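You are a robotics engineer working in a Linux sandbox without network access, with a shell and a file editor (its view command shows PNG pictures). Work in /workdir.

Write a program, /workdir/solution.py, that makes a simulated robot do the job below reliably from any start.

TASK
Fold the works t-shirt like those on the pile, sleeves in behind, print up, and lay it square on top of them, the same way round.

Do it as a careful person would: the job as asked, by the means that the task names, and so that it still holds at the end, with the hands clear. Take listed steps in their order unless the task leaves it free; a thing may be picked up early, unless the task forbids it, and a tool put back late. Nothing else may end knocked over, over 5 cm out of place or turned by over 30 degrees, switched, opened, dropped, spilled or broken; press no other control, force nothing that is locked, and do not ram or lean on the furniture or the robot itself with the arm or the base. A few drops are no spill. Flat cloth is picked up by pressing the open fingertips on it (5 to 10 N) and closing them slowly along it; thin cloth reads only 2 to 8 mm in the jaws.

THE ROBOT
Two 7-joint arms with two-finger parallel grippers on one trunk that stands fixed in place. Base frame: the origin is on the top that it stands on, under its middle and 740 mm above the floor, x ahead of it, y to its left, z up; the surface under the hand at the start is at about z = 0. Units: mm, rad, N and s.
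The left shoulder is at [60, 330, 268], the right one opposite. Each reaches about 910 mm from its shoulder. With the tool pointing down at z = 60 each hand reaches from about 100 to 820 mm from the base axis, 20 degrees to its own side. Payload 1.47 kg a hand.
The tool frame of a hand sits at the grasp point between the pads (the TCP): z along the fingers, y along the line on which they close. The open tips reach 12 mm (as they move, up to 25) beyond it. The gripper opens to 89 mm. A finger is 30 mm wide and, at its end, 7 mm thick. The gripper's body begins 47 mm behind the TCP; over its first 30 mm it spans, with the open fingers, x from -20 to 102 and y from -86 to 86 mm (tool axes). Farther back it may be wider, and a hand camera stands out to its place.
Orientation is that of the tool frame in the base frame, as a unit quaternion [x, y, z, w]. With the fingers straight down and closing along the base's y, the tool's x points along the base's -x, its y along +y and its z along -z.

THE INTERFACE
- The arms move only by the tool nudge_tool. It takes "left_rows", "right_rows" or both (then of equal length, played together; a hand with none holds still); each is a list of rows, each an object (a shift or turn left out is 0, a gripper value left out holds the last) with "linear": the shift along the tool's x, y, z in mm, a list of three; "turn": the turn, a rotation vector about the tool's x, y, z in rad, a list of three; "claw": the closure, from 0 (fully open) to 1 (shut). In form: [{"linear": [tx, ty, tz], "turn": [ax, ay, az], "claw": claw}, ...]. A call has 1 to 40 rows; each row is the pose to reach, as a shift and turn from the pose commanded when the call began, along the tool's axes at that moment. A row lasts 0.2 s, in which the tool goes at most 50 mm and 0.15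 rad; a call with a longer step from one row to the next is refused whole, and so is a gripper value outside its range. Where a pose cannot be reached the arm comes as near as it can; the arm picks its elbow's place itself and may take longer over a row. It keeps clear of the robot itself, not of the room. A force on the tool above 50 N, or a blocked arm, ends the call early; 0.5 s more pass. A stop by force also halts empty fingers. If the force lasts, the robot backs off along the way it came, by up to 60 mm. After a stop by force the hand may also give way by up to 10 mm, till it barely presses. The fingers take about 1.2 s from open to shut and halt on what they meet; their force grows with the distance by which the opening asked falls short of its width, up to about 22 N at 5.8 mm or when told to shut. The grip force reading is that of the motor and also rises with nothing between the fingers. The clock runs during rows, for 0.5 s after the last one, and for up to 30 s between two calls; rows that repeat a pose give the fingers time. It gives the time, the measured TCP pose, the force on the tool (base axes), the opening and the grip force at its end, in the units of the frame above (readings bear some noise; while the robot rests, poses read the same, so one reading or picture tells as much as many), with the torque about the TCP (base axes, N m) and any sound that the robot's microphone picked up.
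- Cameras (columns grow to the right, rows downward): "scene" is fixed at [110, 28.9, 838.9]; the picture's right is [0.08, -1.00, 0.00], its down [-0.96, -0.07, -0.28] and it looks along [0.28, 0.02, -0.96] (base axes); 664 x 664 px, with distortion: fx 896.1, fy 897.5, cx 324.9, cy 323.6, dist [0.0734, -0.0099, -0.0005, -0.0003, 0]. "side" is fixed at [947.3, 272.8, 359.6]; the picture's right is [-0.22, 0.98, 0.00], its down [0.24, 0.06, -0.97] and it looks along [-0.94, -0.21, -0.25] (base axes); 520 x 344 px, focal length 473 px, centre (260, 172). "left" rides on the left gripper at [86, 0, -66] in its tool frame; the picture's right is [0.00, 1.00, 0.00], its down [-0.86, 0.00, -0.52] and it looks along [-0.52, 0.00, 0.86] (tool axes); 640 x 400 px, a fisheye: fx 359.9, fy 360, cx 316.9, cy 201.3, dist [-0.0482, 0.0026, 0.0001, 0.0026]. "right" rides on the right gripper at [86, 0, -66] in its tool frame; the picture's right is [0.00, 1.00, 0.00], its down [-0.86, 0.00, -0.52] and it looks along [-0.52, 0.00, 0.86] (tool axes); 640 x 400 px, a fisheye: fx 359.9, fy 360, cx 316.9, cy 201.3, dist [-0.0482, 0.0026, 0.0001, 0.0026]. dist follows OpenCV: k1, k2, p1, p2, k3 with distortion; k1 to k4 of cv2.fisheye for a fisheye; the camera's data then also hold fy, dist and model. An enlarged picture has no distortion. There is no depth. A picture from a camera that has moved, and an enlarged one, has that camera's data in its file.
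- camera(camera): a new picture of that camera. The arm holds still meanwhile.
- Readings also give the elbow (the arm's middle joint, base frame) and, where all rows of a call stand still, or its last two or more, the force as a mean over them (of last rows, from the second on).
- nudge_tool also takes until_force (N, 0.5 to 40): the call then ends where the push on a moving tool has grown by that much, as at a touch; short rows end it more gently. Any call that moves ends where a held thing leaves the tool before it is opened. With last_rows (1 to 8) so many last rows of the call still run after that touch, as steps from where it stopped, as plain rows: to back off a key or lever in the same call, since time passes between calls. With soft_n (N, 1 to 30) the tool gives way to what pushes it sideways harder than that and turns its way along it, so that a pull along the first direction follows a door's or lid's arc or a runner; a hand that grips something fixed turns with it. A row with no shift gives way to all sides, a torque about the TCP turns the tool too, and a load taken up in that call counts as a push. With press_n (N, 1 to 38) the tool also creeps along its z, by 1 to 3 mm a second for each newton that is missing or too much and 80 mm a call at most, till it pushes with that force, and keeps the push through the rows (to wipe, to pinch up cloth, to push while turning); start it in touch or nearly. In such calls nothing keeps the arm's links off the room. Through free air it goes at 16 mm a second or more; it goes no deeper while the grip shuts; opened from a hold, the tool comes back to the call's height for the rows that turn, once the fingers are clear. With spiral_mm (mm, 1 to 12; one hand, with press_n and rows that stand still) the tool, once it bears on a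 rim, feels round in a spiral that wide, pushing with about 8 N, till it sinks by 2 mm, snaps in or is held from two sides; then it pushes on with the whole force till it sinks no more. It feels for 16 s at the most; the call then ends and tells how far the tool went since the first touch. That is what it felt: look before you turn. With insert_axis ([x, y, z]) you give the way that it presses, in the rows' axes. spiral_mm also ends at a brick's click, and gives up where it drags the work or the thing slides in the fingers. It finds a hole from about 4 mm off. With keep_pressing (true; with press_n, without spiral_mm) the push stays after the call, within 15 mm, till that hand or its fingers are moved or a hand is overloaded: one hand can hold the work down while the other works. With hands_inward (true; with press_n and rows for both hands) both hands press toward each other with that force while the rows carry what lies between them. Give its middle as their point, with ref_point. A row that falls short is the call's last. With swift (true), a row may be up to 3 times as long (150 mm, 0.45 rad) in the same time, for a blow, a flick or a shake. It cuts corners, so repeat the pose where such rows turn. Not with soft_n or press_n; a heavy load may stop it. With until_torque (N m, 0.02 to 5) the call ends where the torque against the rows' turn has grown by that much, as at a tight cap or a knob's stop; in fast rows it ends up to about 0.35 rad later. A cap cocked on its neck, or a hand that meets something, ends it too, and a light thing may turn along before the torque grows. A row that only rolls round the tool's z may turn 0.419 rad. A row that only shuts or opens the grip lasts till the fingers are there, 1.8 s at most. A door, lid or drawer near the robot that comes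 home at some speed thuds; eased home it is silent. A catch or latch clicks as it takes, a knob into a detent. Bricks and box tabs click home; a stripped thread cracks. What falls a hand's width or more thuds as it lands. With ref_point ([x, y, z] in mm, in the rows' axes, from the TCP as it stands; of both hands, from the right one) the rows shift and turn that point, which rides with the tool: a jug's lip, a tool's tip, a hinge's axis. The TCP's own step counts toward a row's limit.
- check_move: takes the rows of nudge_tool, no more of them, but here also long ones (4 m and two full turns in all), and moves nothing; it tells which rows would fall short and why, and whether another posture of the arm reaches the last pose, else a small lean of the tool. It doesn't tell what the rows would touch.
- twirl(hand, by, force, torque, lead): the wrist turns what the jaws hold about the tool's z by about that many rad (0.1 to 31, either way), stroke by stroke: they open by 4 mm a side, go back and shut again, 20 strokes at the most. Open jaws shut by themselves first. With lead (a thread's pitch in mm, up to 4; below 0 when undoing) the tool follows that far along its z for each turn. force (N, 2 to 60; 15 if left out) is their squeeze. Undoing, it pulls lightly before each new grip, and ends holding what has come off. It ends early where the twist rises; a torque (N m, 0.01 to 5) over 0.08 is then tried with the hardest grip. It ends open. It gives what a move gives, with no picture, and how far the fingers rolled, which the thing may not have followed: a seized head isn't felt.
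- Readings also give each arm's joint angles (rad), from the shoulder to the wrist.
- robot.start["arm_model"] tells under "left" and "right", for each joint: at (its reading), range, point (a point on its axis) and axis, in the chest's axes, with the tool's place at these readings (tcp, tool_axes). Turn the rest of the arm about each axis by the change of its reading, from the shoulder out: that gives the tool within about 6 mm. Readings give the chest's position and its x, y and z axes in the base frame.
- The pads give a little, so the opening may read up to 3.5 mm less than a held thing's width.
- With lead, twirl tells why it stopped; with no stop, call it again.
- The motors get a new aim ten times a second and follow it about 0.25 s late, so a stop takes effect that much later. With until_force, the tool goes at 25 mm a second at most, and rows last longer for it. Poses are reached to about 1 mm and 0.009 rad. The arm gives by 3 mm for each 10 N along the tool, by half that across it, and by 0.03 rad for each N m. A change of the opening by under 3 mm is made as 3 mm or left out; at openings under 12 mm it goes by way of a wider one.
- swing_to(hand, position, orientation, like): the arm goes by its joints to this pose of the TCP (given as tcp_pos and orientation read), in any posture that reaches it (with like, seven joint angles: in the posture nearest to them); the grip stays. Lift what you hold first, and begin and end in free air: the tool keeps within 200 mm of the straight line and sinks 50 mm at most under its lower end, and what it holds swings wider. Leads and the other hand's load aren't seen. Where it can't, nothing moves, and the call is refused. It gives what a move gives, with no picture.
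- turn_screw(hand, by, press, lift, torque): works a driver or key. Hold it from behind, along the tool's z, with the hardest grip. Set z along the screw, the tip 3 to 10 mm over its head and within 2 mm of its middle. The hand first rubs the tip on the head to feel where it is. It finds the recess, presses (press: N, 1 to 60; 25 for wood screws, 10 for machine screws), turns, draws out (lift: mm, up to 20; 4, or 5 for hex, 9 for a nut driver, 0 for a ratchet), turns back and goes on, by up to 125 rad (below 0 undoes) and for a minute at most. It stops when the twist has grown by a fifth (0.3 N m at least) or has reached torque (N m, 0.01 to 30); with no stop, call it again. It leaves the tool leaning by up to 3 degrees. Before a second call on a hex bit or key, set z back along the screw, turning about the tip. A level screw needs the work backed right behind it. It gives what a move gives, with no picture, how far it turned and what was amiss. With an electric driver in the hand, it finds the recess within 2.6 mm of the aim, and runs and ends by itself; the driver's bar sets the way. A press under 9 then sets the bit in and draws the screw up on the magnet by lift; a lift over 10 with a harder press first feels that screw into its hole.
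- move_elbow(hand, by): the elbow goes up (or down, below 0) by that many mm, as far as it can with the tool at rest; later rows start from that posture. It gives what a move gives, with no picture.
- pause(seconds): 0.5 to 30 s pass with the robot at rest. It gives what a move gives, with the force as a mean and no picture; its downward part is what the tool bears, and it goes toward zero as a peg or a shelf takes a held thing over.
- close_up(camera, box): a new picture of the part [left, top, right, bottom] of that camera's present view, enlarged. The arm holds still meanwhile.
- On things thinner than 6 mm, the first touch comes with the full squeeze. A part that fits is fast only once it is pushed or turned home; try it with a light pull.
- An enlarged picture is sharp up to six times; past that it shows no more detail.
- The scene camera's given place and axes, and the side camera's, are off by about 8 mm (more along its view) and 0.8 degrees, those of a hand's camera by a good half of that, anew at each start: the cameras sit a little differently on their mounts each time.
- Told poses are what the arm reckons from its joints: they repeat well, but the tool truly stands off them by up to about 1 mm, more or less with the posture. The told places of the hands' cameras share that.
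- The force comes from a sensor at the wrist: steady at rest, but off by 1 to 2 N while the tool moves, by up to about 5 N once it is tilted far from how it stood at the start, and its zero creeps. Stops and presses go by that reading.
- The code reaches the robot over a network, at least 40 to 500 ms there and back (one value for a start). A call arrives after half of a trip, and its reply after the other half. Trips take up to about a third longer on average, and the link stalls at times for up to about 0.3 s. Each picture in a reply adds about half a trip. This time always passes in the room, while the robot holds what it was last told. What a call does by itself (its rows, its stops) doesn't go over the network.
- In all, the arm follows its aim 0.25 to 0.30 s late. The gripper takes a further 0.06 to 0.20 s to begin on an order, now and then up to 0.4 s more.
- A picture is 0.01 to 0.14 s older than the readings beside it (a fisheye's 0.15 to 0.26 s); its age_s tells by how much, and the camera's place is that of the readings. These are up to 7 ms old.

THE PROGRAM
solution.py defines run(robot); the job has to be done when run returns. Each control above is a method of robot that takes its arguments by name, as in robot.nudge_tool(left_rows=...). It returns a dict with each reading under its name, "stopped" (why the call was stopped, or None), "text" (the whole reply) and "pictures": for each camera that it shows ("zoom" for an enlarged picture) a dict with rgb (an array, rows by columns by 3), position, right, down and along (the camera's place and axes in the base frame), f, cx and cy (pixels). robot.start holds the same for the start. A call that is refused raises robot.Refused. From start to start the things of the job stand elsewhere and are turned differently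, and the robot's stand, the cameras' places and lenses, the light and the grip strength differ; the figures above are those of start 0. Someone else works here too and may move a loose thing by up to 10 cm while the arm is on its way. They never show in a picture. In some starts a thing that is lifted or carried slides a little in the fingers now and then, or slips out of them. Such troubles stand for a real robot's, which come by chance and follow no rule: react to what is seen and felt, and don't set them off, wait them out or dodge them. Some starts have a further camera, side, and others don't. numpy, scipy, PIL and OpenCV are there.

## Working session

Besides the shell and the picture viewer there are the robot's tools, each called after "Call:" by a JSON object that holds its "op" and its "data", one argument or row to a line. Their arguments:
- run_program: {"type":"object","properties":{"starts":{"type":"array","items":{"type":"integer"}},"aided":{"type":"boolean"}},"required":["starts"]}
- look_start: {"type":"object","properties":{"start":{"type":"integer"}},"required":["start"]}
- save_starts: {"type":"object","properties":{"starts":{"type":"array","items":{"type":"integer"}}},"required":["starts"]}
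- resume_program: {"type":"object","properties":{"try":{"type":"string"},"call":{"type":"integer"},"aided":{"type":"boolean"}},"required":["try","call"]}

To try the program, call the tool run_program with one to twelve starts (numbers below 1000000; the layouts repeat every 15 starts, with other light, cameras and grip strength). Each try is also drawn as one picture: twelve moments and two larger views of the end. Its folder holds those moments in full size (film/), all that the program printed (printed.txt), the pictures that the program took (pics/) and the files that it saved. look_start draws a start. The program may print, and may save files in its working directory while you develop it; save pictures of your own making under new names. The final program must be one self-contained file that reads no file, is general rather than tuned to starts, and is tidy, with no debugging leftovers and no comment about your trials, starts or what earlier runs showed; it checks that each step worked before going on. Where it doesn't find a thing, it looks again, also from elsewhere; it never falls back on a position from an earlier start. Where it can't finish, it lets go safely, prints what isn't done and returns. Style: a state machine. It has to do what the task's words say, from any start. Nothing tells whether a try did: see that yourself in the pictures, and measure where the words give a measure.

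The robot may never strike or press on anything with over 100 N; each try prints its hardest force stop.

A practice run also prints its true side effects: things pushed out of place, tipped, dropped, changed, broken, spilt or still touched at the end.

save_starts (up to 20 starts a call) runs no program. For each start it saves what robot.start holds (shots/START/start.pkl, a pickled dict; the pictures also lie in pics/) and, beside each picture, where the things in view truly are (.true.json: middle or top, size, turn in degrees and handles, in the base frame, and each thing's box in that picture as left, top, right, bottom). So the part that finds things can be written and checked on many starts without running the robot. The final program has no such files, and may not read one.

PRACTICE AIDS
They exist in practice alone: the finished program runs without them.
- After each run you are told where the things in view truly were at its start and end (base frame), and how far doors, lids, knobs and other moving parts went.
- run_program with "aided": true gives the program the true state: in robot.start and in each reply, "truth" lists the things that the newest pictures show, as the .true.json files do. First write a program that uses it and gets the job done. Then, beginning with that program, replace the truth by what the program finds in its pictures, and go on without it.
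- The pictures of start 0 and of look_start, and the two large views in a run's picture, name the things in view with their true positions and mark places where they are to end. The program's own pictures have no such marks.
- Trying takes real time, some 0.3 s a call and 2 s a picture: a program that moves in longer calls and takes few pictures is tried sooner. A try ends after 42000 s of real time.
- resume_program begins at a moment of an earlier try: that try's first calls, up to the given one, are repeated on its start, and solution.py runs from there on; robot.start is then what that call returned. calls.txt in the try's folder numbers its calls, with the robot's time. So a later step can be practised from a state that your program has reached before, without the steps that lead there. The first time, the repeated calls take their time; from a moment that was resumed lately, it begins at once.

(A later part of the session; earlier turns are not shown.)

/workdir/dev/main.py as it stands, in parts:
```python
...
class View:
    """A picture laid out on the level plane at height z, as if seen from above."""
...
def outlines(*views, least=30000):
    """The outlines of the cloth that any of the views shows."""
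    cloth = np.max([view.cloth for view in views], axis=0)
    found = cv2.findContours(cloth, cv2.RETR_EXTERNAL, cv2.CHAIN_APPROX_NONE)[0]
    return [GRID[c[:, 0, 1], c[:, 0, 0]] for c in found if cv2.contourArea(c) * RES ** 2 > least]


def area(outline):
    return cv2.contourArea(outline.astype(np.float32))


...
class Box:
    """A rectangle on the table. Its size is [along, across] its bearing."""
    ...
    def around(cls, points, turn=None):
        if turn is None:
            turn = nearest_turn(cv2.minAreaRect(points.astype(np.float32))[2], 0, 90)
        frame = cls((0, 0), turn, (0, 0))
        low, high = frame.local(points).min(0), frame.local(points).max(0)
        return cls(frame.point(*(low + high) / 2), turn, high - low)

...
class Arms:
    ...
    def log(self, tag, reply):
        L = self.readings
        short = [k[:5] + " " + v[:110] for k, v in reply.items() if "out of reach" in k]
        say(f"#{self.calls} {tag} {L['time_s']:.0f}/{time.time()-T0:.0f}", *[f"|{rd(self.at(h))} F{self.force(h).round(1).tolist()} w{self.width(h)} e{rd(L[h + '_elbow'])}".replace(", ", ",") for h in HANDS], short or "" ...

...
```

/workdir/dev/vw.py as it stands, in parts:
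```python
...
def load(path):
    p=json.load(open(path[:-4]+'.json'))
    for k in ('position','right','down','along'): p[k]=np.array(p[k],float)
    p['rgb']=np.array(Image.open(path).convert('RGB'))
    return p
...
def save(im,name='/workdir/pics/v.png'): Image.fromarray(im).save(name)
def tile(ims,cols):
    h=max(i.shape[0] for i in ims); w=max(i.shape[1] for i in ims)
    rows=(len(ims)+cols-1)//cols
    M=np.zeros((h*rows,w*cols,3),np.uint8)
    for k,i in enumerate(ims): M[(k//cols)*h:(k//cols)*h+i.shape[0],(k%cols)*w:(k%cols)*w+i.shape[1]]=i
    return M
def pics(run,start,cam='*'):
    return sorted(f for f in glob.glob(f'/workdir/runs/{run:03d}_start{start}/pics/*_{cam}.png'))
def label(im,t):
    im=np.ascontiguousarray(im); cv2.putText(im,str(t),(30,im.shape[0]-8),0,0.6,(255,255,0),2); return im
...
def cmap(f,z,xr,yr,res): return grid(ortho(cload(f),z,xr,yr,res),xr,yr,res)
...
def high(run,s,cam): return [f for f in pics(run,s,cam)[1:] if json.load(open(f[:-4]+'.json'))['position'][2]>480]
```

Call:
{"op": "run_program", "data": {
  "starts": [30,31,32,33,34,35,37,38,39,41,42,44],
  "aided": true
}}

```text
start 30: the program ran to its end; ended at 132 s after 71 calls; force stops 0; side effects: none; picture: runs/020_start30/film.png
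truly, at the start (base frame, mm): blue works t-shirt middle [329.0, 128.0, 12.0], its own corners (two of the hem, then the upper outer ends) [[611.0, -98.0, 10.0], [572.0, 330.0, 2.0], [193.0, 444.0, 7.0], [191.0, -84.0, 40.0]], the middle of its top edge [181.0, 147.0, 2.0], 56% lying open; folded works t-shirt middle [397.0, 670.0, 29.0], turned 82.0 degrees; folded works t-shirt middle [382.0, 682.0, 9.0], turned 80.0 degrees
truly, at the end (base frame, mm): blue works t-shirt middle [420.0, 670.0, 52.0], its own corners (two of the hem, then the upper outer ends) [[342.0, 656.0, 45.0], [333.0, 711.0, 52.0], [331.0, 628.0, 52.0], [345.0, 731.0, 40.0]], the middle of its top edge [241.0, 681.0, 41.0], 29% lying open; yellow hex key middle [330.0, -780.0, 45.0], turned 90.0 degrees; folded works t-shirt middle [403.0, 674.0, 29.0], turned 84.0 degrees; folded works t-shirt middle [387.0, 684.0, 9.0], turned 82.0 degrees
Done: the shirt lies folded on the pile.

start 31: the program ran to its end; ended at 76 s after 52 calls; force stops 0; side effects: none; picture: runs/020_start31/film.png
truly, at the start (base frame, mm): blue works t-shirt middle [327.0, 36.0, 12.0], its own corners (two of the hem, then the upper outer ends) [[621.0, -175.0, 10.0], [560.0, 250.0, 2.0], [176.0, 345.0, 7.0], [201.0, -183.0, 40.0]], the middle of its top edge [179.0, 47.0, 2.0], 56% lying open; folded works t-shirt middle [350.0, 608.0, 29.0], turned 75.0 degrees; folded works t-shirt middle [337.0, 613.0, 9.0], turned 72.0 degrees
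truly, at the end (base frame, mm): blue works t-shirt middle [327.0, 36.0, 12.0], its own corners (two of the hem, then the upper outer ends) [[621.0, -175.0, 10.0], [560.0, 250.0, 2.0], [176.0, 345.0, 7.0], [201.0, -183.0, 40.0]], the middle of its top edge [179.0, 47.0, 2.0], 56% lying open
In survey: a move was refused (it found no way there; nothing moved).
In survey: a move was refused (it found no way there; nothing moved).
In survey: a move was refused (it found no way there; nothing moved).
In survey: a move was refused (it found no way there; nothing moved).
Not done: the shirt is not folded and on the pile

start 32: the program ran to its end; ended at 120 s after 70 calls; force stops 0; side effects: none; picture: runs/020_start32/film.png
truly, at the start (base frame, mm): blue works t-shirt middle [319.0, 43.0, 12.0], its own corners (two of the hem, then the upper outer ends) [[592.0, -194.0, 10.0], [571.0, 235.0, 2.0], [196.0, 365.0, 7.0], [173.0, -164.0, 40.0]], the middle of its top edge [172.0, 68.0, 2.0], 56% lying open
truly, at the end (base frame, mm): blue works t-shirt middle [319.0, 614.0, 52.0], its own corners (two of the hem, then the upper outer ends) [[244.0, 605.0, 52.0], [181.0, 671.0, 44.0], [255.0, 560.0, 53.0], [235.0, 616.0, 40.0]], the middle of its top edge [141.0, 591.0, 41.0], 29% lying open; folded works t-shirt middle [313.0, 614.0, 29.0], turned 101.0 degrees; folded works t-shirt middle [298.0, 608.0, 9.0], turned 99.0 degrees; yellow hex key middle [330.0, -830.0, 45.0], turned 90.0 degrees
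Done: the shirt lies folded on the pile.

start 33: the program ran to its end; ended at 118 s after 70 calls; force stops 0; side effects: none; picture: runs/020_start33/film.png
truly, at the start (base frame, mm): blue works t-shirt middle [308.0, -146.0, 12.0], its own corners (two of the hem, then the upper outer ends) [[613.0, -341.0, 10.0], [528.0, 81.0, 2.0], [139.0, 154.0, 7.0], [194.0, -372.0, 40.0]], the middle of its top edge [159.0, -143.0, 2.0], 56% lying open; folded works t-shirt middle [366.0, 401.0, 29.0], turned 98.0 degrees; folded works t-shirt middle [349.0, 399.0, 9.0], turned 95.0 degrees
truly, at the end (base frame, mm): blue works t-shirt middle [380.0, 412.0, 51.0], its own corners (two of the hem, then the upper outer ends) [[320.0, 407.0, 45.0], [258.0, 469.0, 49.0], [300.0, 369.0, 50.0], [306.0, 416.0, 40.0]], the middle of its top edge [196.0, 371.0, 41.0], 31% lying open; folded works t-shirt middle [364.0, 405.0, 29.0], turned 100.0 degrees; folded works t-shirt middle [349.0, 398.0, 9.0], turned 98.0 degrees
Done: the shirt lies folded on the pile.

start 34: the program ran to its end; ended at 129 s after 70 calls; force stops 0; side effects: none; picture: runs/020_start34/film.png
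truly, at the start (base frame, mm): blue works t-shirt middle [333.0, 86.0, 12.0], its own corners (two of the hem, then the upper outer ends) [[620.0, -135.0, 10.0], [573.0, 292.0, 2.0], [192.0, 400.0, 7.0], [199.0, -129.0, 40.0]], the middle of its top edge [185.0, 102.0, 2.0], 57% lying open; folded works t-shirt middle [335.0, 588.0, 29.0], turned 88.0 degrees; folded works t-shirt middle [318.0, 599.0, 9.0], turned 86.0 degrees
truly, at the end (base frame, mm): blue works t-shirt middle [351.0, 592.0, 52.0], its own corners (two of the hem, then the upper outer ends) [[267.0, 604.0, 51.0], [255.0, 678.0, 45.0], [284.0, 550.0, 52.0], [290.0, 610.0, 40.0]], the middle of its top edge [172.0, 596.0, 41.0], 30% lying open; folded works t-shirt middle [339.0, 591.0, 29.0], turned 90.0 degrees; folded works t-shirt middle [322.0, 595.0, 9.0], turned 88.0 degrees; yellow hex key middle [330.0, -830.0, 45.0], turned 90.0 degrees
Done: the shirt lies folded on the pile.

start 35: the program ran to its end; ended at 147 s after 70 calls; force stops 0; side effects: none; picture: runs/020_start35/film.png
truly, at the start (base frame, mm): blue works t-shirt middle [345.0, 77.0, 12.0], its own corners (two of the hem, then the upper outer ends) [[637.0, -137.0, 10.0], [580.0, 289.0, 2.0], [197.0, 388.0, 7.0], [216.0, -137.0, 40.0]], the middle of its top edge [197.0, 90.0, 2.0], 57% lying open
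truly, at the end (base frame, mm): blue works t-shirt middle [373.0, 628.0, 51.0], its own corners (two of the hem, then the upper outer ends) [[285.0, 617.0, 46.0], [264.0, 698.0, 45.0], [300.0, 581.0, 57.0], [312.0, 668.0, 40.0]], the middle of its top edge [190.0, 632.0, 41.0], 29% lying open; yellow hex key middle [330.0, -830.0, 45.0], turned 90.0 degrees
Done: the shirt lies folded on the pile.

start 37: the program ran to its end; ended at 129 s after 69 calls; force stops 0; side effects: none; picture: runs/020_start37/film.png
truly, at the start (base frame, mm): blue works t-shirt middle [320.0, -158.0, 12.0], its own corners (two of the hem, then the upper outer ends) [[641.0, -324.0, 10.0], [519.0, 88.0, 2.0], [125.0, 126.0, 7.0], [226.0, -393.0, 41.0]], the middle of its top edge [172.0, -168.0, 2.0], 56% lying open
truly, at the end (base frame, mm): blue works t-shirt middle [409.0, 438.0, 52.0], its own corners (two of the hem, then the upper outer ends) [[335.0, 406.0, 45.0], [306.0, 463.0, 52.0], [343.0, 383.0, 49.0], [318.0, 444.0, 40.0]], the middle of its top edge [251.0, 384.0, 41.0], 29% lying open; folded works t-shirt middle [396.0, 432.0, 29.0], turned 108.0 degrees; folded works t-shirt middle [382.0, 432.0, 9.0], turned 107.0 degrees
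Done: the shirt lies folded on the pile.

start 38: the program ran to its end; ended at 133 s after 70 calls; force stops 0; side effects: none; picture: runs/020_start38/film.png
truly, at the start (base frame, mm): blue works t-shirt middle [348.0, 75.0, 12.0], its own corners (two of the hem, then the upper outer ends) [[635.0, -146.0, 10.0], [588.0, 281.0, 2.0], [207.0, 389.0, 7.0], [215.0, -140.0, 40.0]], the middle of its top edge [200.0, 91.0, 2.0], 57% lying open; folded works t-shirt middle [361.0, 620.0, 29.0], turned 73.0 degrees; folded works t-shirt middle [350.0, 623.0, 9.0], turned 71.0 degrees
truly, at the end (base frame, mm): blue works t-shirt middle [389.0, 618.0, 52.0], its own corners (two of the hem, then the upper outer ends) [[330.0, 645.0, 44.0], [322.0, 723.0, 44.0], [310.0, 601.0, 54.0], [321.0, 688.0, 40.0]], the middle of its top edge [229.0, 655.0, 41.0], 29% lying open; folded works t-shirt middle [373.0, 620.0, 29.0], turned 75.0 degrees; yellow hex key middle [330.0, -830.0, 45.0], turned 90.0 degrees
Done: the shirt lies folded on the pile.

start 39: the program ran to its end; ended at 142 s after 69 calls; force stops 0; side effects: none; picture: runs/020_start39/film.png
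truly, at the start (base frame, mm): blue works t-shirt middle [325.0, -90.0, 12.0], its own corners (two of the hem, then the upper outer ends) [[606.0, -318.0, 10.0], [570.0, 110.0, 2.0], [192.0, 228.0, 7.0], [186.0, -301.0, 40.0]], the middle of its top edge [178.0, -70.0, 2.0], 56% lying open
truly, at the end (base frame, mm): blue works t-shirt middle [370.0, 471.0, 52.0], its own corners (two of the hem, then the upper outer ends) [[319.0, 465.0, 46.0], [262.0, 537.0, 45.0], [283.0, 419.0, 55.0], [305.0, 508.0, 46.0]], the middle of its top edge [172.0, 466.0, 41.0], 31% lying open; folded works t-shirt middle [343.0, 467.0, 29.0], turned 91.0 degrees; folded works t-shirt middle [325.0, 469.0, 9.0], turned 89.0 degrees
Done: the shirt lies folded on the pile.

start 41: the program ran to its end; ended at 146 s after 71 calls; force stops 0; side effects: none; picture: runs/020_start41/film.png
truly, at the start (base frame, mm): blue works t-shirt middle [326.0, 44.0, 12.0], its own corners (two of the hem, then the upper outer ends) [[616.0, -172.0, 10.0], [562.0, 254.0, 2.0], [179.0, 355.0, 7.0], [196.0, -173.0, 41.0]], the middle of its top edge [178.0, 57.0, 2.0], 56% lying open; folded works t-shirt middle [363.0, 600.0, 29.0], turned 94.0 degrees
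truly, at the end (base frame, mm): blue works t-shirt middle [372.0, 600.0, 51.0], its own corners (two of the hem, then the upper outer ends) [[295.0, 592.0, 49.0], [236.0, 666.0, 45.0], [304.0, 549.0, 52.0], [316.0, 608.0, 40.0]], the middle of its top edge [200.0, 595.0, 41.0], 30% lying open; folded works t-shirt middle [363.0, 602.0, 29.0], turned 95.0 degrees; folded works t-shirt middle [347.0, 599.0, 9.0], turned 93.0 degrees; yellow hex key middle [330.0, -830.0, 45.0], turned 90.0 degrees
Done: the shirt lies folded on the pile.

start 42: the program ran to its end; ended at 141 s after 71 calls; force stops 0; side effects: none; picture: runs/020_start42/film.png
truly, at the start (base frame, mm): blue works t-shirt middle [309.0, -99.0, 12.0], its own corners (two of the hem, then the upper outer ends) [[618.0, -289.0, 10.0], [526.0, 132.0, 2.0], [136.0, 198.0, 7.0], [199.0, -327.0, 40.0]], the middle of its top edge [161.0, -99.0, 2.0], 57% lying open; folded works t-shirt middle [355.0, 446.0, 29.0], turned 90.0 degrees; folded works t-shirt middle [337.0, 454.0, 9.0], turned 88.0 degrees
truly, at the end (base frame, mm): blue works t-shirt middle [365.0, 443.0, 51.0], its own corners (two of the hem, then the upper outer ends) [[278.0, 425.0, 44.0], [260.0, 517.0, 53.0], [291.0, 403.0, 54.0], [282.0, 470.0, 40.0]], the middle of its top edge [188.0, 460.0, 41.0], 30% lying open; folded works t-shirt middle [355.0, 444.0, 29.0], turned 91.0 degrees; folded works t-shirt middle [337.0, 447.0, 9.0], turned 89.0 degrees
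Done: the shirt lies folded on the pile.

start 44: the program ran to its end; ended at 136 s after 72 calls; force stops 0; side effects: none; picture: runs/020_start44/film.png
truly, at the start (base frame, mm): blue works t-shirt middle [332.0, 46.0, 12.0], its own corners (two of the hem, then the upper outer ends) [[632.0, -156.0, 10.0], [558.0, 267.0, 2.0], [171.0, 351.0, 7.0], [212.0, -177.0, 40.0]], the middle of its top edge [183.0, 53.0, 2.0], 56% lying open; folded works t-shirt middle [377.0, 639.0, 29.0], turned 110.0 degrees; folded works t-shirt middle [363.0, 644.0, 9.0], turned 108.0 degrees
truly, at the end (base frame, mm): blue works t-shirt middle [376.0, 641.0, 52.0], its own corners (two of the hem, then the upper outer ends) [[284.0, 567.0, 46.0], [284.0, 665.0, 58.0], [323.0, 587.0, 62.0], [313.0, 647.0, 40.0]], the middle of its top edge [208.0, 589.0, 41.0], 30% lying open; folded works t-shirt middle [367.0, 634.0, 29.0], turned 112.0 degrees; folded works t-shirt middle [354.0, 637.0, 9.0], turned 110.0 degrees; yellow hex key middle [330.0, -830.0, 45.0], turned 90.0 degrees
Done: the shirt lies folded on the pile.
```

```bash
cd /workdir/dev; ./py pk.py 20 -1; cut -c1-200 ../runs/020_start31/log.txt | head -30; for s in 30 32 33 34 35 37 38 39 41 42 44; do echo $s $(grep -h displaced ../runs/020_start$s/log.txt | cut -c13- | paste -sd'|') $(grep depth ../runs/020_start$s/log.txt| cut -c9-) $(grep tension ../runs/020_start$s/log.txt | tail -1) $(grep ^half ../runs/020_start$s/log.txt | cut -c9-); done
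```

```text
30 Box([411, 668] -5.7 [369, 287]) print Box([347, 683] -8.4 [36, 182]) [-55, 1] top 85
32 Box([310, 615] 10.9 [366, 290]) print Box([258, 614] 7.0 [36, 183]) [-56, 9] top 85
33 Box([367, 411] 11.7 [393, 289]) print Box([310, 402] 9.1 [36, 184]) [-61, 3] top 82
34 Box([342, 593] 0.0 [372, 286]) print Box([288, 601] -1.2 [36, 181]) [-51, 8] top 82
35 Box([366, 628] 0.8 [376, 287]) print Box([311, 635] 0.8 [36, 183]) [-53, 3] top 80
37 Box([402, 435] 20.3 [368, 289]) print Box([341, 421] 17.4 [36, 188]) [-70, 6] top 87
38 Box([385, 619] -14.0 [374, 284]) print Box([325, 640] -17.3 [35, 180]) [-45, 5] top 87
39 Box([355, 471] 2.1 [391, 284]) print Box([299, 481] 3.2 [35, 177]) [-46, 14] top 96
41 Box([362, 603] 7.0 [368, 298]) print Box([310, 612] 4.6 [37, 179]) [-56, 13] top 81
42 Box([358, 444] 1.6 [374, 292]) print Box([306, 453] 1.5 [36, 181]) [-52, 8] top 81
44 Box([365, 634] 21.6 [376, 294]) print Box([313, 621] 22.1 [38, 186]) [-69, 4] top 83
{'pull': 15}
== survey
#1 swing 2/7 |[380,480,450,0,-22,0] F[0.0,-0.3,0.2] w88.8 e[100,472,527] |[462,-25,341,0,0,0] F[0.0,-0.1,0.1] w88.8 e[125,-286,555]   
#3 swing 4/16 |[380,480,450,0,-22,0] F[0.1,-0.2,0.1] w88.8 e[100,472,527] |[380,-50,450,0,-22,0] F[-0.6,0.2,0.2] w88.8 e[161,-279,543]   
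#5 swing 8/37 |[380,480,450,0,-22,0] F[0.1,-0.1,0.1] w88.8 e[100,472,527] |[380,-220,430,180,14,0] F[0.5,0.0,-0.2] w88.8 e[-54,-378,539]   
#7 swing 10/48 |[380,240,450,0,-22,0] F[0.0,0.2,0.2] w88.8 e[93,333,564] |[380,-220,430,-180,14,0] F[0.5,0.0,-0.2] w88.8 e[-54,-378,539]   
#9 swing 15/67 |[380,240,430,-180,13,0] F[-0.2,0.3,-0.1] w88.8 e[-60,368,538] |[380,-220,430,-180,14,0] F[0.4,-0.1,-0.2] w88.8 e[-54,-378,539]   
SETBACK a move was refused (it found no way there; nothing moved)
   truth [[621,-175,10],[560,250,2],[176,345,7],[201,-183,40]] [179,47,2] 56 [[180,-206,15],[621,-175,10],[560,250,2],[176,345,7]]
== survey
#14 swing 20/88 |[381,480,450,360,-22,0] F[0.1,-0.2,0.2] w88.8 e[103,472,526] |[380,-220,430,-180,14,0] F[0.3,-0.1,-0.3] w88.8 e[-54,-378,539]   
#16 swing 24/106 |[381,480,450,0,-22,0] F[0.0,-0.2,0.2] w88.8 e[102,472,526] |[380,-50,450,-360,-22,0] F[-0.6,0.2,0.1] w88.8 e[159,-276,544]   
#18 swing 28/123 |[381,480,450,0,-22,0] F[0.2,-0.2,0.1] w88.8 e[102,472,526] |[380,-220,430,180,14,0] F[0.9,-0.5,-0.2] w88.8 e[-54,-378,539]   
#20 swing 30/134 |[380,240,449,0,-22,0] F[-0.1,-0.1,0.1] w88.8 e[91,334,564] |[380,-220,430,-180,14,0] F[0.4,-0.1,-0.5] w88.8 e[-55,-378,539]   
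#22 swing 35/154 |[380,240,430,-180,13,0] F[0.1,0.0,0.1] w88.8 e[-60,368,538] |[380,-220,430,-180,14,0] F[0.4,-0.1,-0.4] w88.8 e[-54,-378,539]   
SETBACK a move was refused (it found no way there; nothing moved)
   truth [[621,-175,10],[560,250,2],[176,345,7],[201,-183,40]] [179,47,2] 56 [[180,-206,15],[621,-175,10],[560,250,2],[176,345,7]]
== survey
#27 swing 40/178 |[380,480,450,0,-22,0] F[-0.5,-0.4,0.2] w88.8 e[102,471,527] |[380,-220,430,-180,14,0] F[0.4,-0.1,-0.5] w88.8 e[-54,-378,539]   
#29 swing 44/196 |[380,480,450,0,-22,0] F[0.1,-0.3,0.4] w88.8 e[101,471,527] |[380,-50,450,-360,-22,0] F[-0.5,0.2,0.0] w88.8 e[159,-277,544]   
#31 swing 48/213 |[380,480,450,0,-22,0] F[0.1,-0.3,0.4] w88.8 e[101,471,527] |[380,-220,430,180,14,0] F[0.6,0.0,-0.3] w88.8 e[-53,-378,539]   
#33 swing 50/224 |[380,241,449,0,-22,0] F[-0.1,0.0,0.5] w88.8 e[92,333,564] |[380,-220,430,-180,14,0] F[0.4,0.1,-0.2] w88.8 e[-53,-378,539]   
#35 swing 55/247 |[380,242,430,-180,13,0] F[0.1,0.0,0.0] w88.8 e[-61,368,537] |[380,-220,430,-180,14,0] F[0.4,0.1,-0.2] w88.8 e[-53,-378,539]   
SETBACK a move was refused (it found no way there; nothing moved)
   truth [[621,-175,10],[560,250,2],[176,345,7],[201,-183,40]] [179,47,2] 56 [[180,-206,15],[621,-175,10],[560,250,2],[176,345,7]]
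== survey
#40 swing 60/271 |[380,480,450,0,-22,0] F[0.2,0.0,0.3] w88.8 e[101,472,526] |[380,-220,430,-180,14,0] F[0.5,0.1,-0.3] w88.8 e[-53,-378,539]   
#42 swing 64/287 |[380,480,450,0,-22,0] F[0.2,-0.1,0.3] w88.8 e[101,472,526] |[380,-50,450,-360,-22,0] F[-0.4,0.0,0.1] w88.8 e[158,-277,544]   
#44 swing 68/307 |[380,480,450,0,-22,0] F[0.2,-0.1,0.3] w88.8 e[101,472,526] |[380,-220,430,-180,14,0] F[0.5,0.0,-0.4] w88.8 e[-55,-378,538]   
#46 swing 71/319 |[379,240,450,0,-22,0] F[0.0,0.1,0.2] w88.8 e[91,335,564] |[381,-220,430,-180,14,0] F[0.6,0.0,-0.3] w88.8 e[-55,-378,538]   
30 146 0| 279 0| 1314 0| 0 0| 0 0| 2000 0 14 6 tension 61 3.4 410 ([357, -299] -0.3 [33, 180]) skew -1.8 length 384 collar 11 sides [-262, 273]
32 86 0| 158 0| 1645 0| 0 0| 0 0| 2324 0 6 6 tension 68 2.7 457 ([372, -315] -3.5 [35, 186]) skew -6.2 length 372 collar -3 sides [-209, 295]
33 94 0| 36 0| 1256 0| 0 0| 9 0| 2128 0 6 14 tension 47 2.7 435 ([351, -306] -3.9 [34, 182]) skew -4.5 length 381 collar 1 sides [-268, 285]
34 94 0| 268 0| 1112 0| 0 2| 0 0| 2133 0 6 6 tension 67 2.8 418 ([369, -303] -0.7 [34, 180]) skew -4.4 length 367 collar 8 sides [-236, 250]
35 140 0| 148 0| 1305 0| 0 0| 0 0| 1784 0 6 6 tension 71 2.7 421 ([358, -309] -2.5 [33, 178]) skew -5.2 length 369 collar 2 sides [-268, 268]
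37 61 0| 389 0| 1046 0| 0 0| 0 0| 1915 0 6 6 tension 58 2.8 444 ([364, -304] -2.3 [32, 185]) skew -3.4 length 378 collar 10 sides [-260, 295]
38 160 0| 196 0| 1046 0| 0 0| 0 0| 1969 0 6 6 tension 66 3.1 416 ([363, -308] -0.6 [32, 183]) skew -3.8 length 376 collar 12 sides [-226, 265]
39 387 0| 274 22| 1251 0| 0 0| 0 0| 2657 0 10 10 tension 51 2.8 400 ([330, -314] -3.3 [33, 159]) skew -1.1 length 378 collar 13 sides [-225, 279]
41 137 0| 160 0| 1300 0| 0 0| 0 0| 2097 0 6 6 tension 52 2.7 439 ([361, -305] -3.9 [35, 183]) skew -5.1 length 364 collar 1 sides [-216, 271]
42 137 0| 227 0| 956 0| 0 0| 0 0| 1940 0 6 6 tension 85 3.3 434 ([356, -315] -2.8 [35, 184]) skew -6.1 length 370 collar 8 sides [-260, 278]
44 4 0| 34 0| 1498 0| 0 0| 0 0| 2023 0 6 6 tension 77 3.4 425 ([362, -304] -1.1 [35, 185]) skew -0.6 length 367 collar 9 sides [-218, 269]
```

View /workdir/pics/v.png

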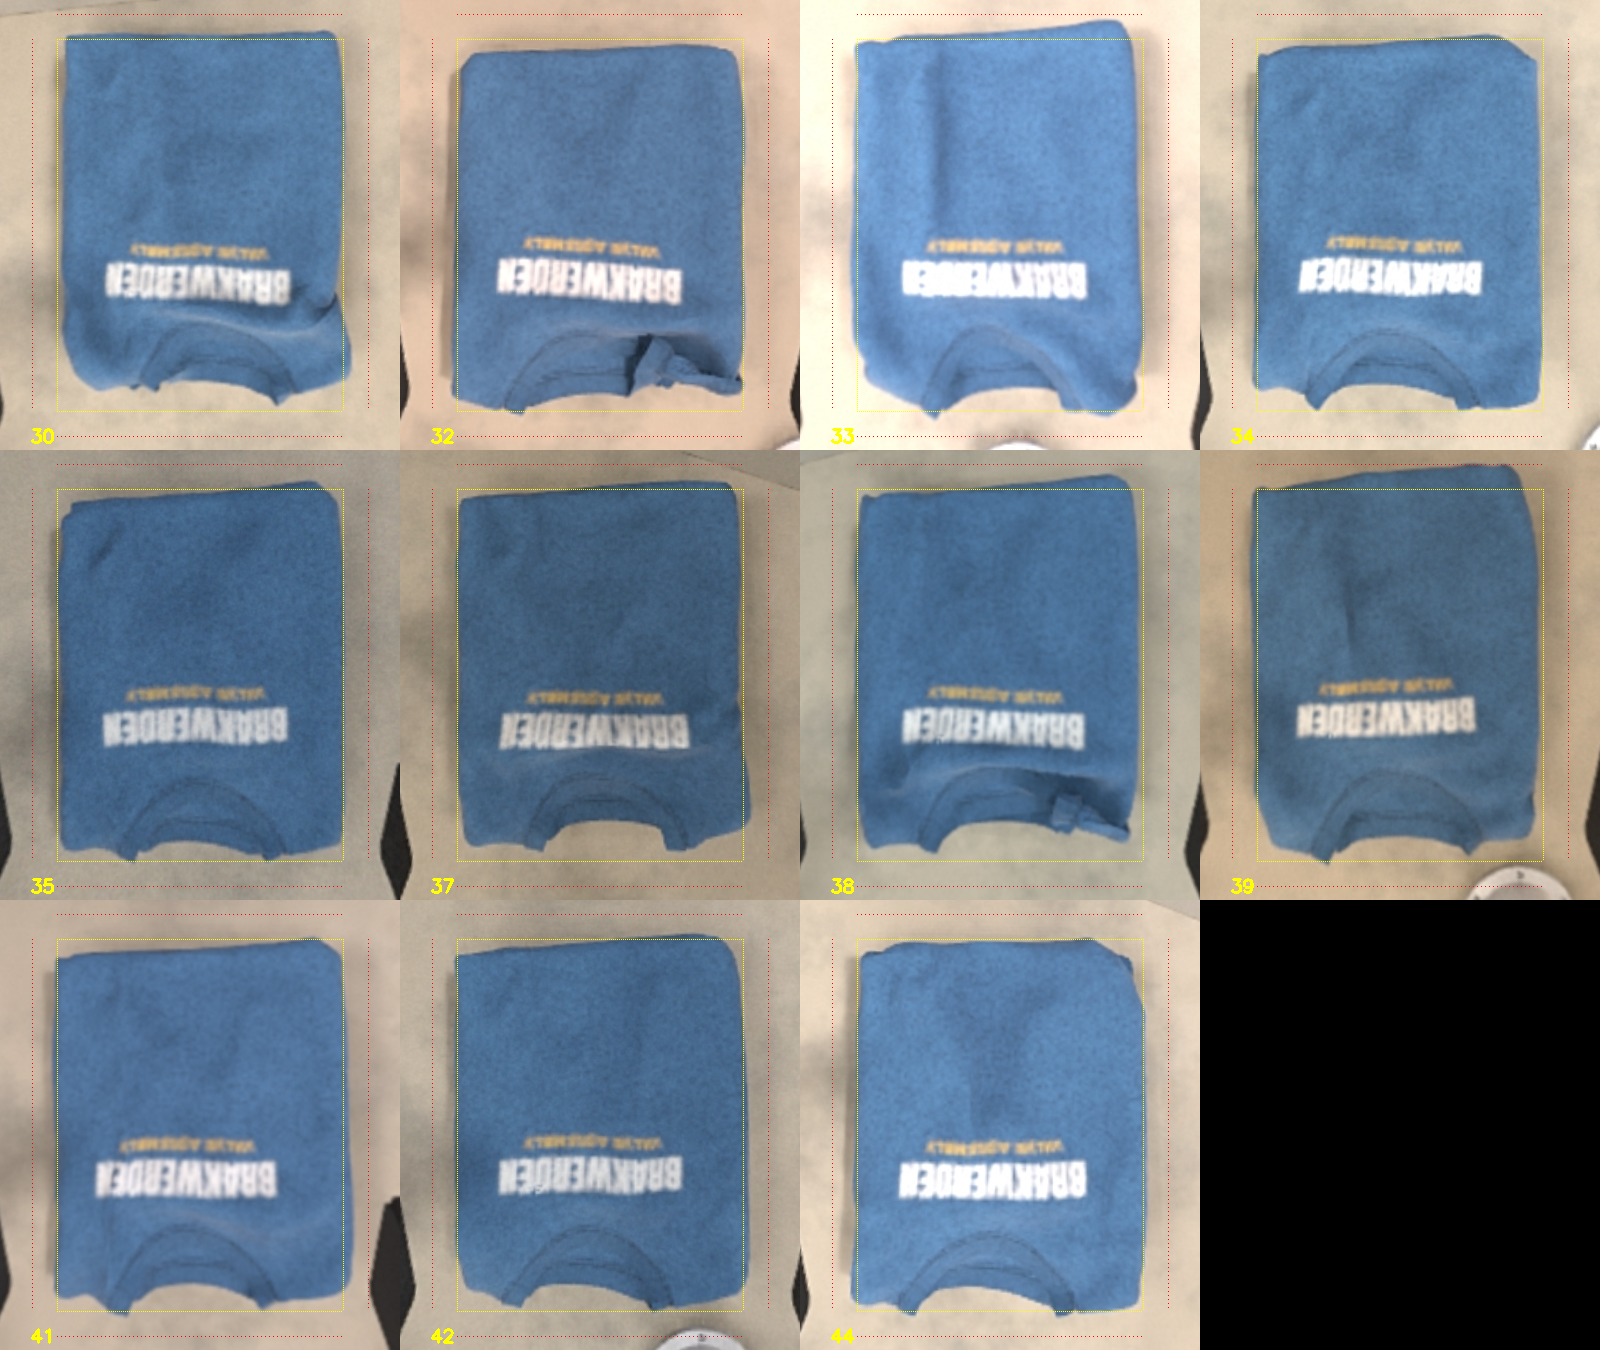

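```bash
cd /workdir/dev; cp main.py main20.py; cat > hf.py <<'E'
from vw import *
run=int(sys.argv[1]); S=[int(a) for a in sys.argv[2:]] or sorted(int(f.split('start')[1]) for f in glob.glob(f'/workdir/runs/{run:03d}_start*'))
ims=[label(cmap(high(run,s,'right')[-1],10,(170,650),(-600,0),1.5),s) for s in S if 'half Box' in open(f'/workdir/runs/{run:03d}_start{s}/log.txt').read()]
save(tile(ims,4))
E
./py hf.py 20; cp ../pics/v.png ../pics/w.png; cat > /tmp/a.py <<'E'
from vw import *
import os; os.chdir('/tmp')
import main as M
P=[load(pics(20,31,'left')[1]),load(pics(20,31,'right')[1])]
V=[M.View(p,15) for p in P]
for o in M.outlines(*V): print(M.Box.around(o),M.area(o))
save(tile([P[0]['rgb'],P[1]['rgb']]+[np.dstack([v.cloth[:,::2][::2]*255]*3) for v in V],2))
E
./py /tmp/a.py
```

```text
Box([345, 603] -14.9 [374, 306]) 100426.5
Box([367, 77] 4.1 [467, 568]) 194362.875
Box([331, -648] 0.0 [582, 303]) 144496.125
```

View /workdir/pics/w.png

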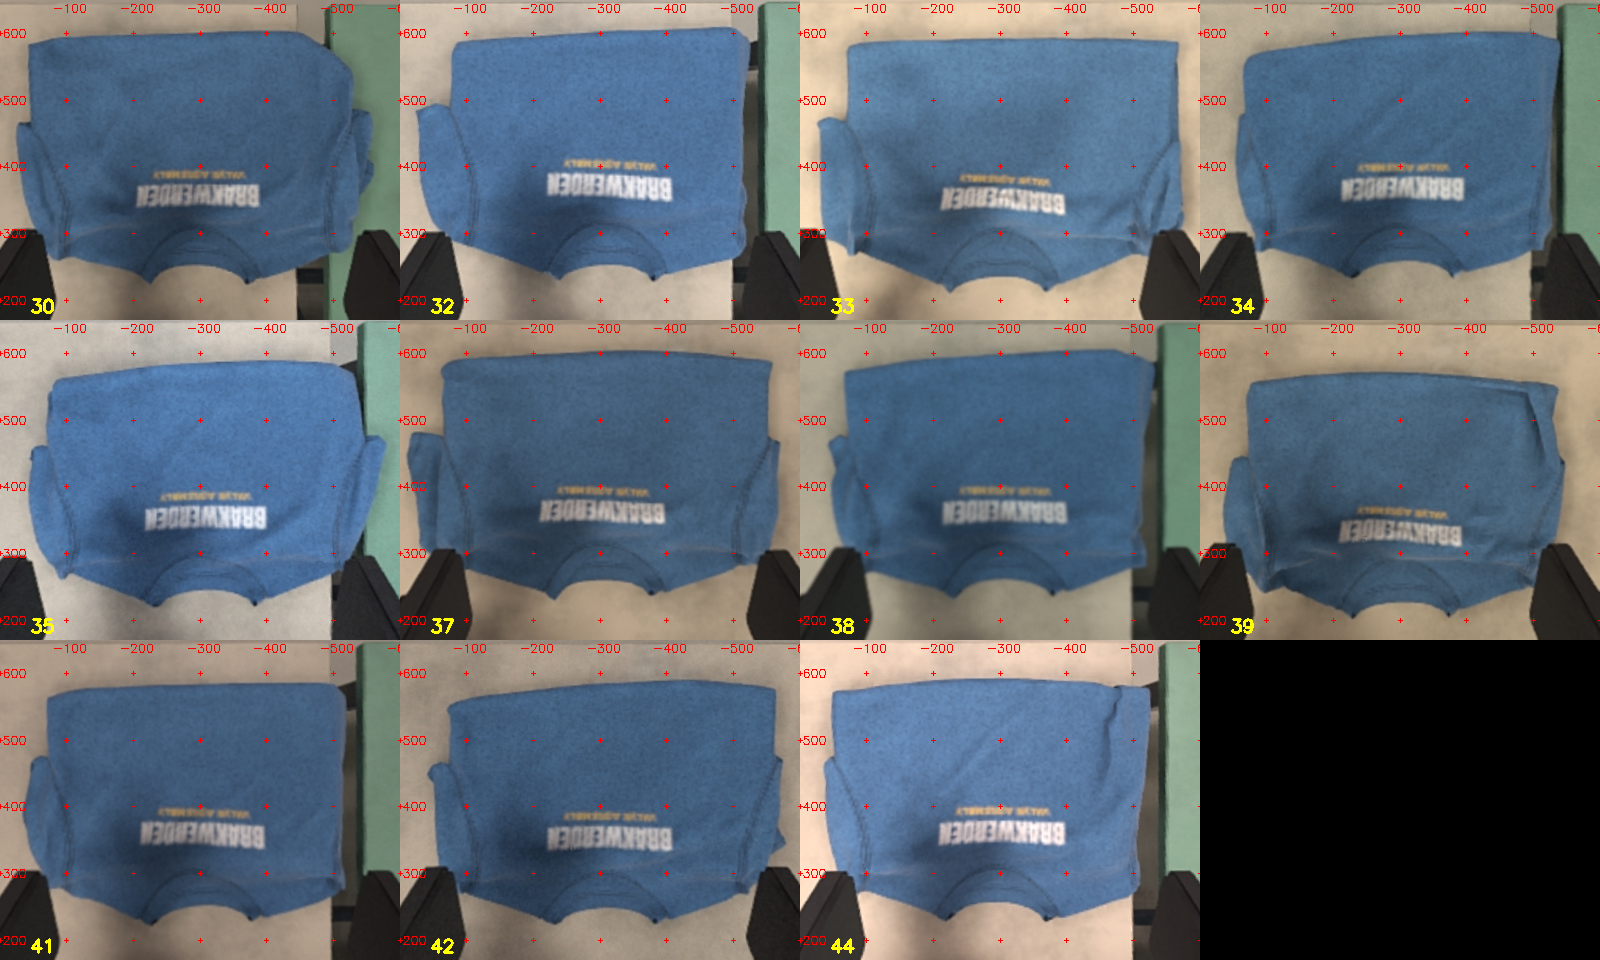

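View /workdir/pics/v.png

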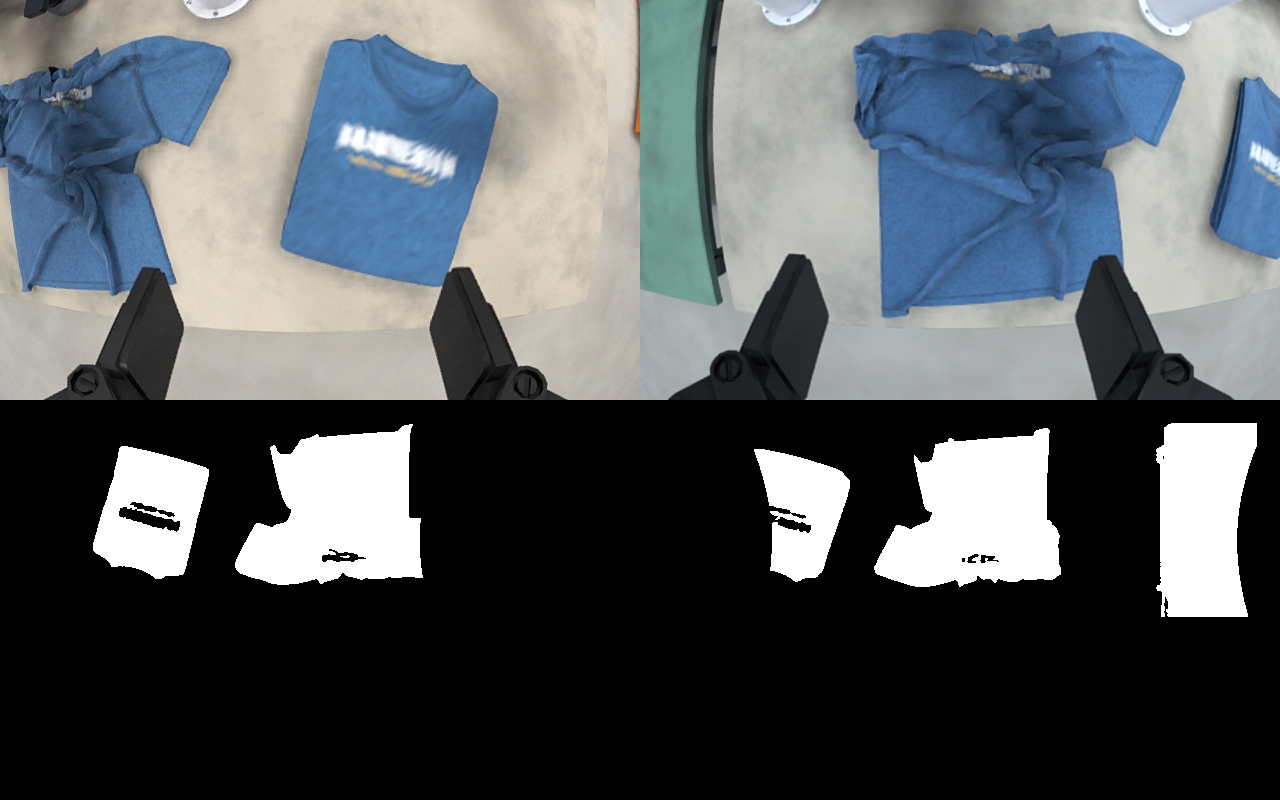

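```bash
cd /workdir; ls; ls dev; wc -l dev/main.py
```

```text
dev
pics
runs
shots
solution.py
start0
arm.py
build.py
cal.py
dry.sh
e1.py
e2.py
e3.py
e4.py
e5.py
e6.py
e7.py
e8.py
fake.py
fake2.py
fake3.py
hf.py
lib.py
log.txt
main.py
main12.py
main14.py
main15.py
main18.py
main19.py
main20.py
mk.sh
pk.py
py
see.py
steps.py
vw.py
849 dev/main.py
```

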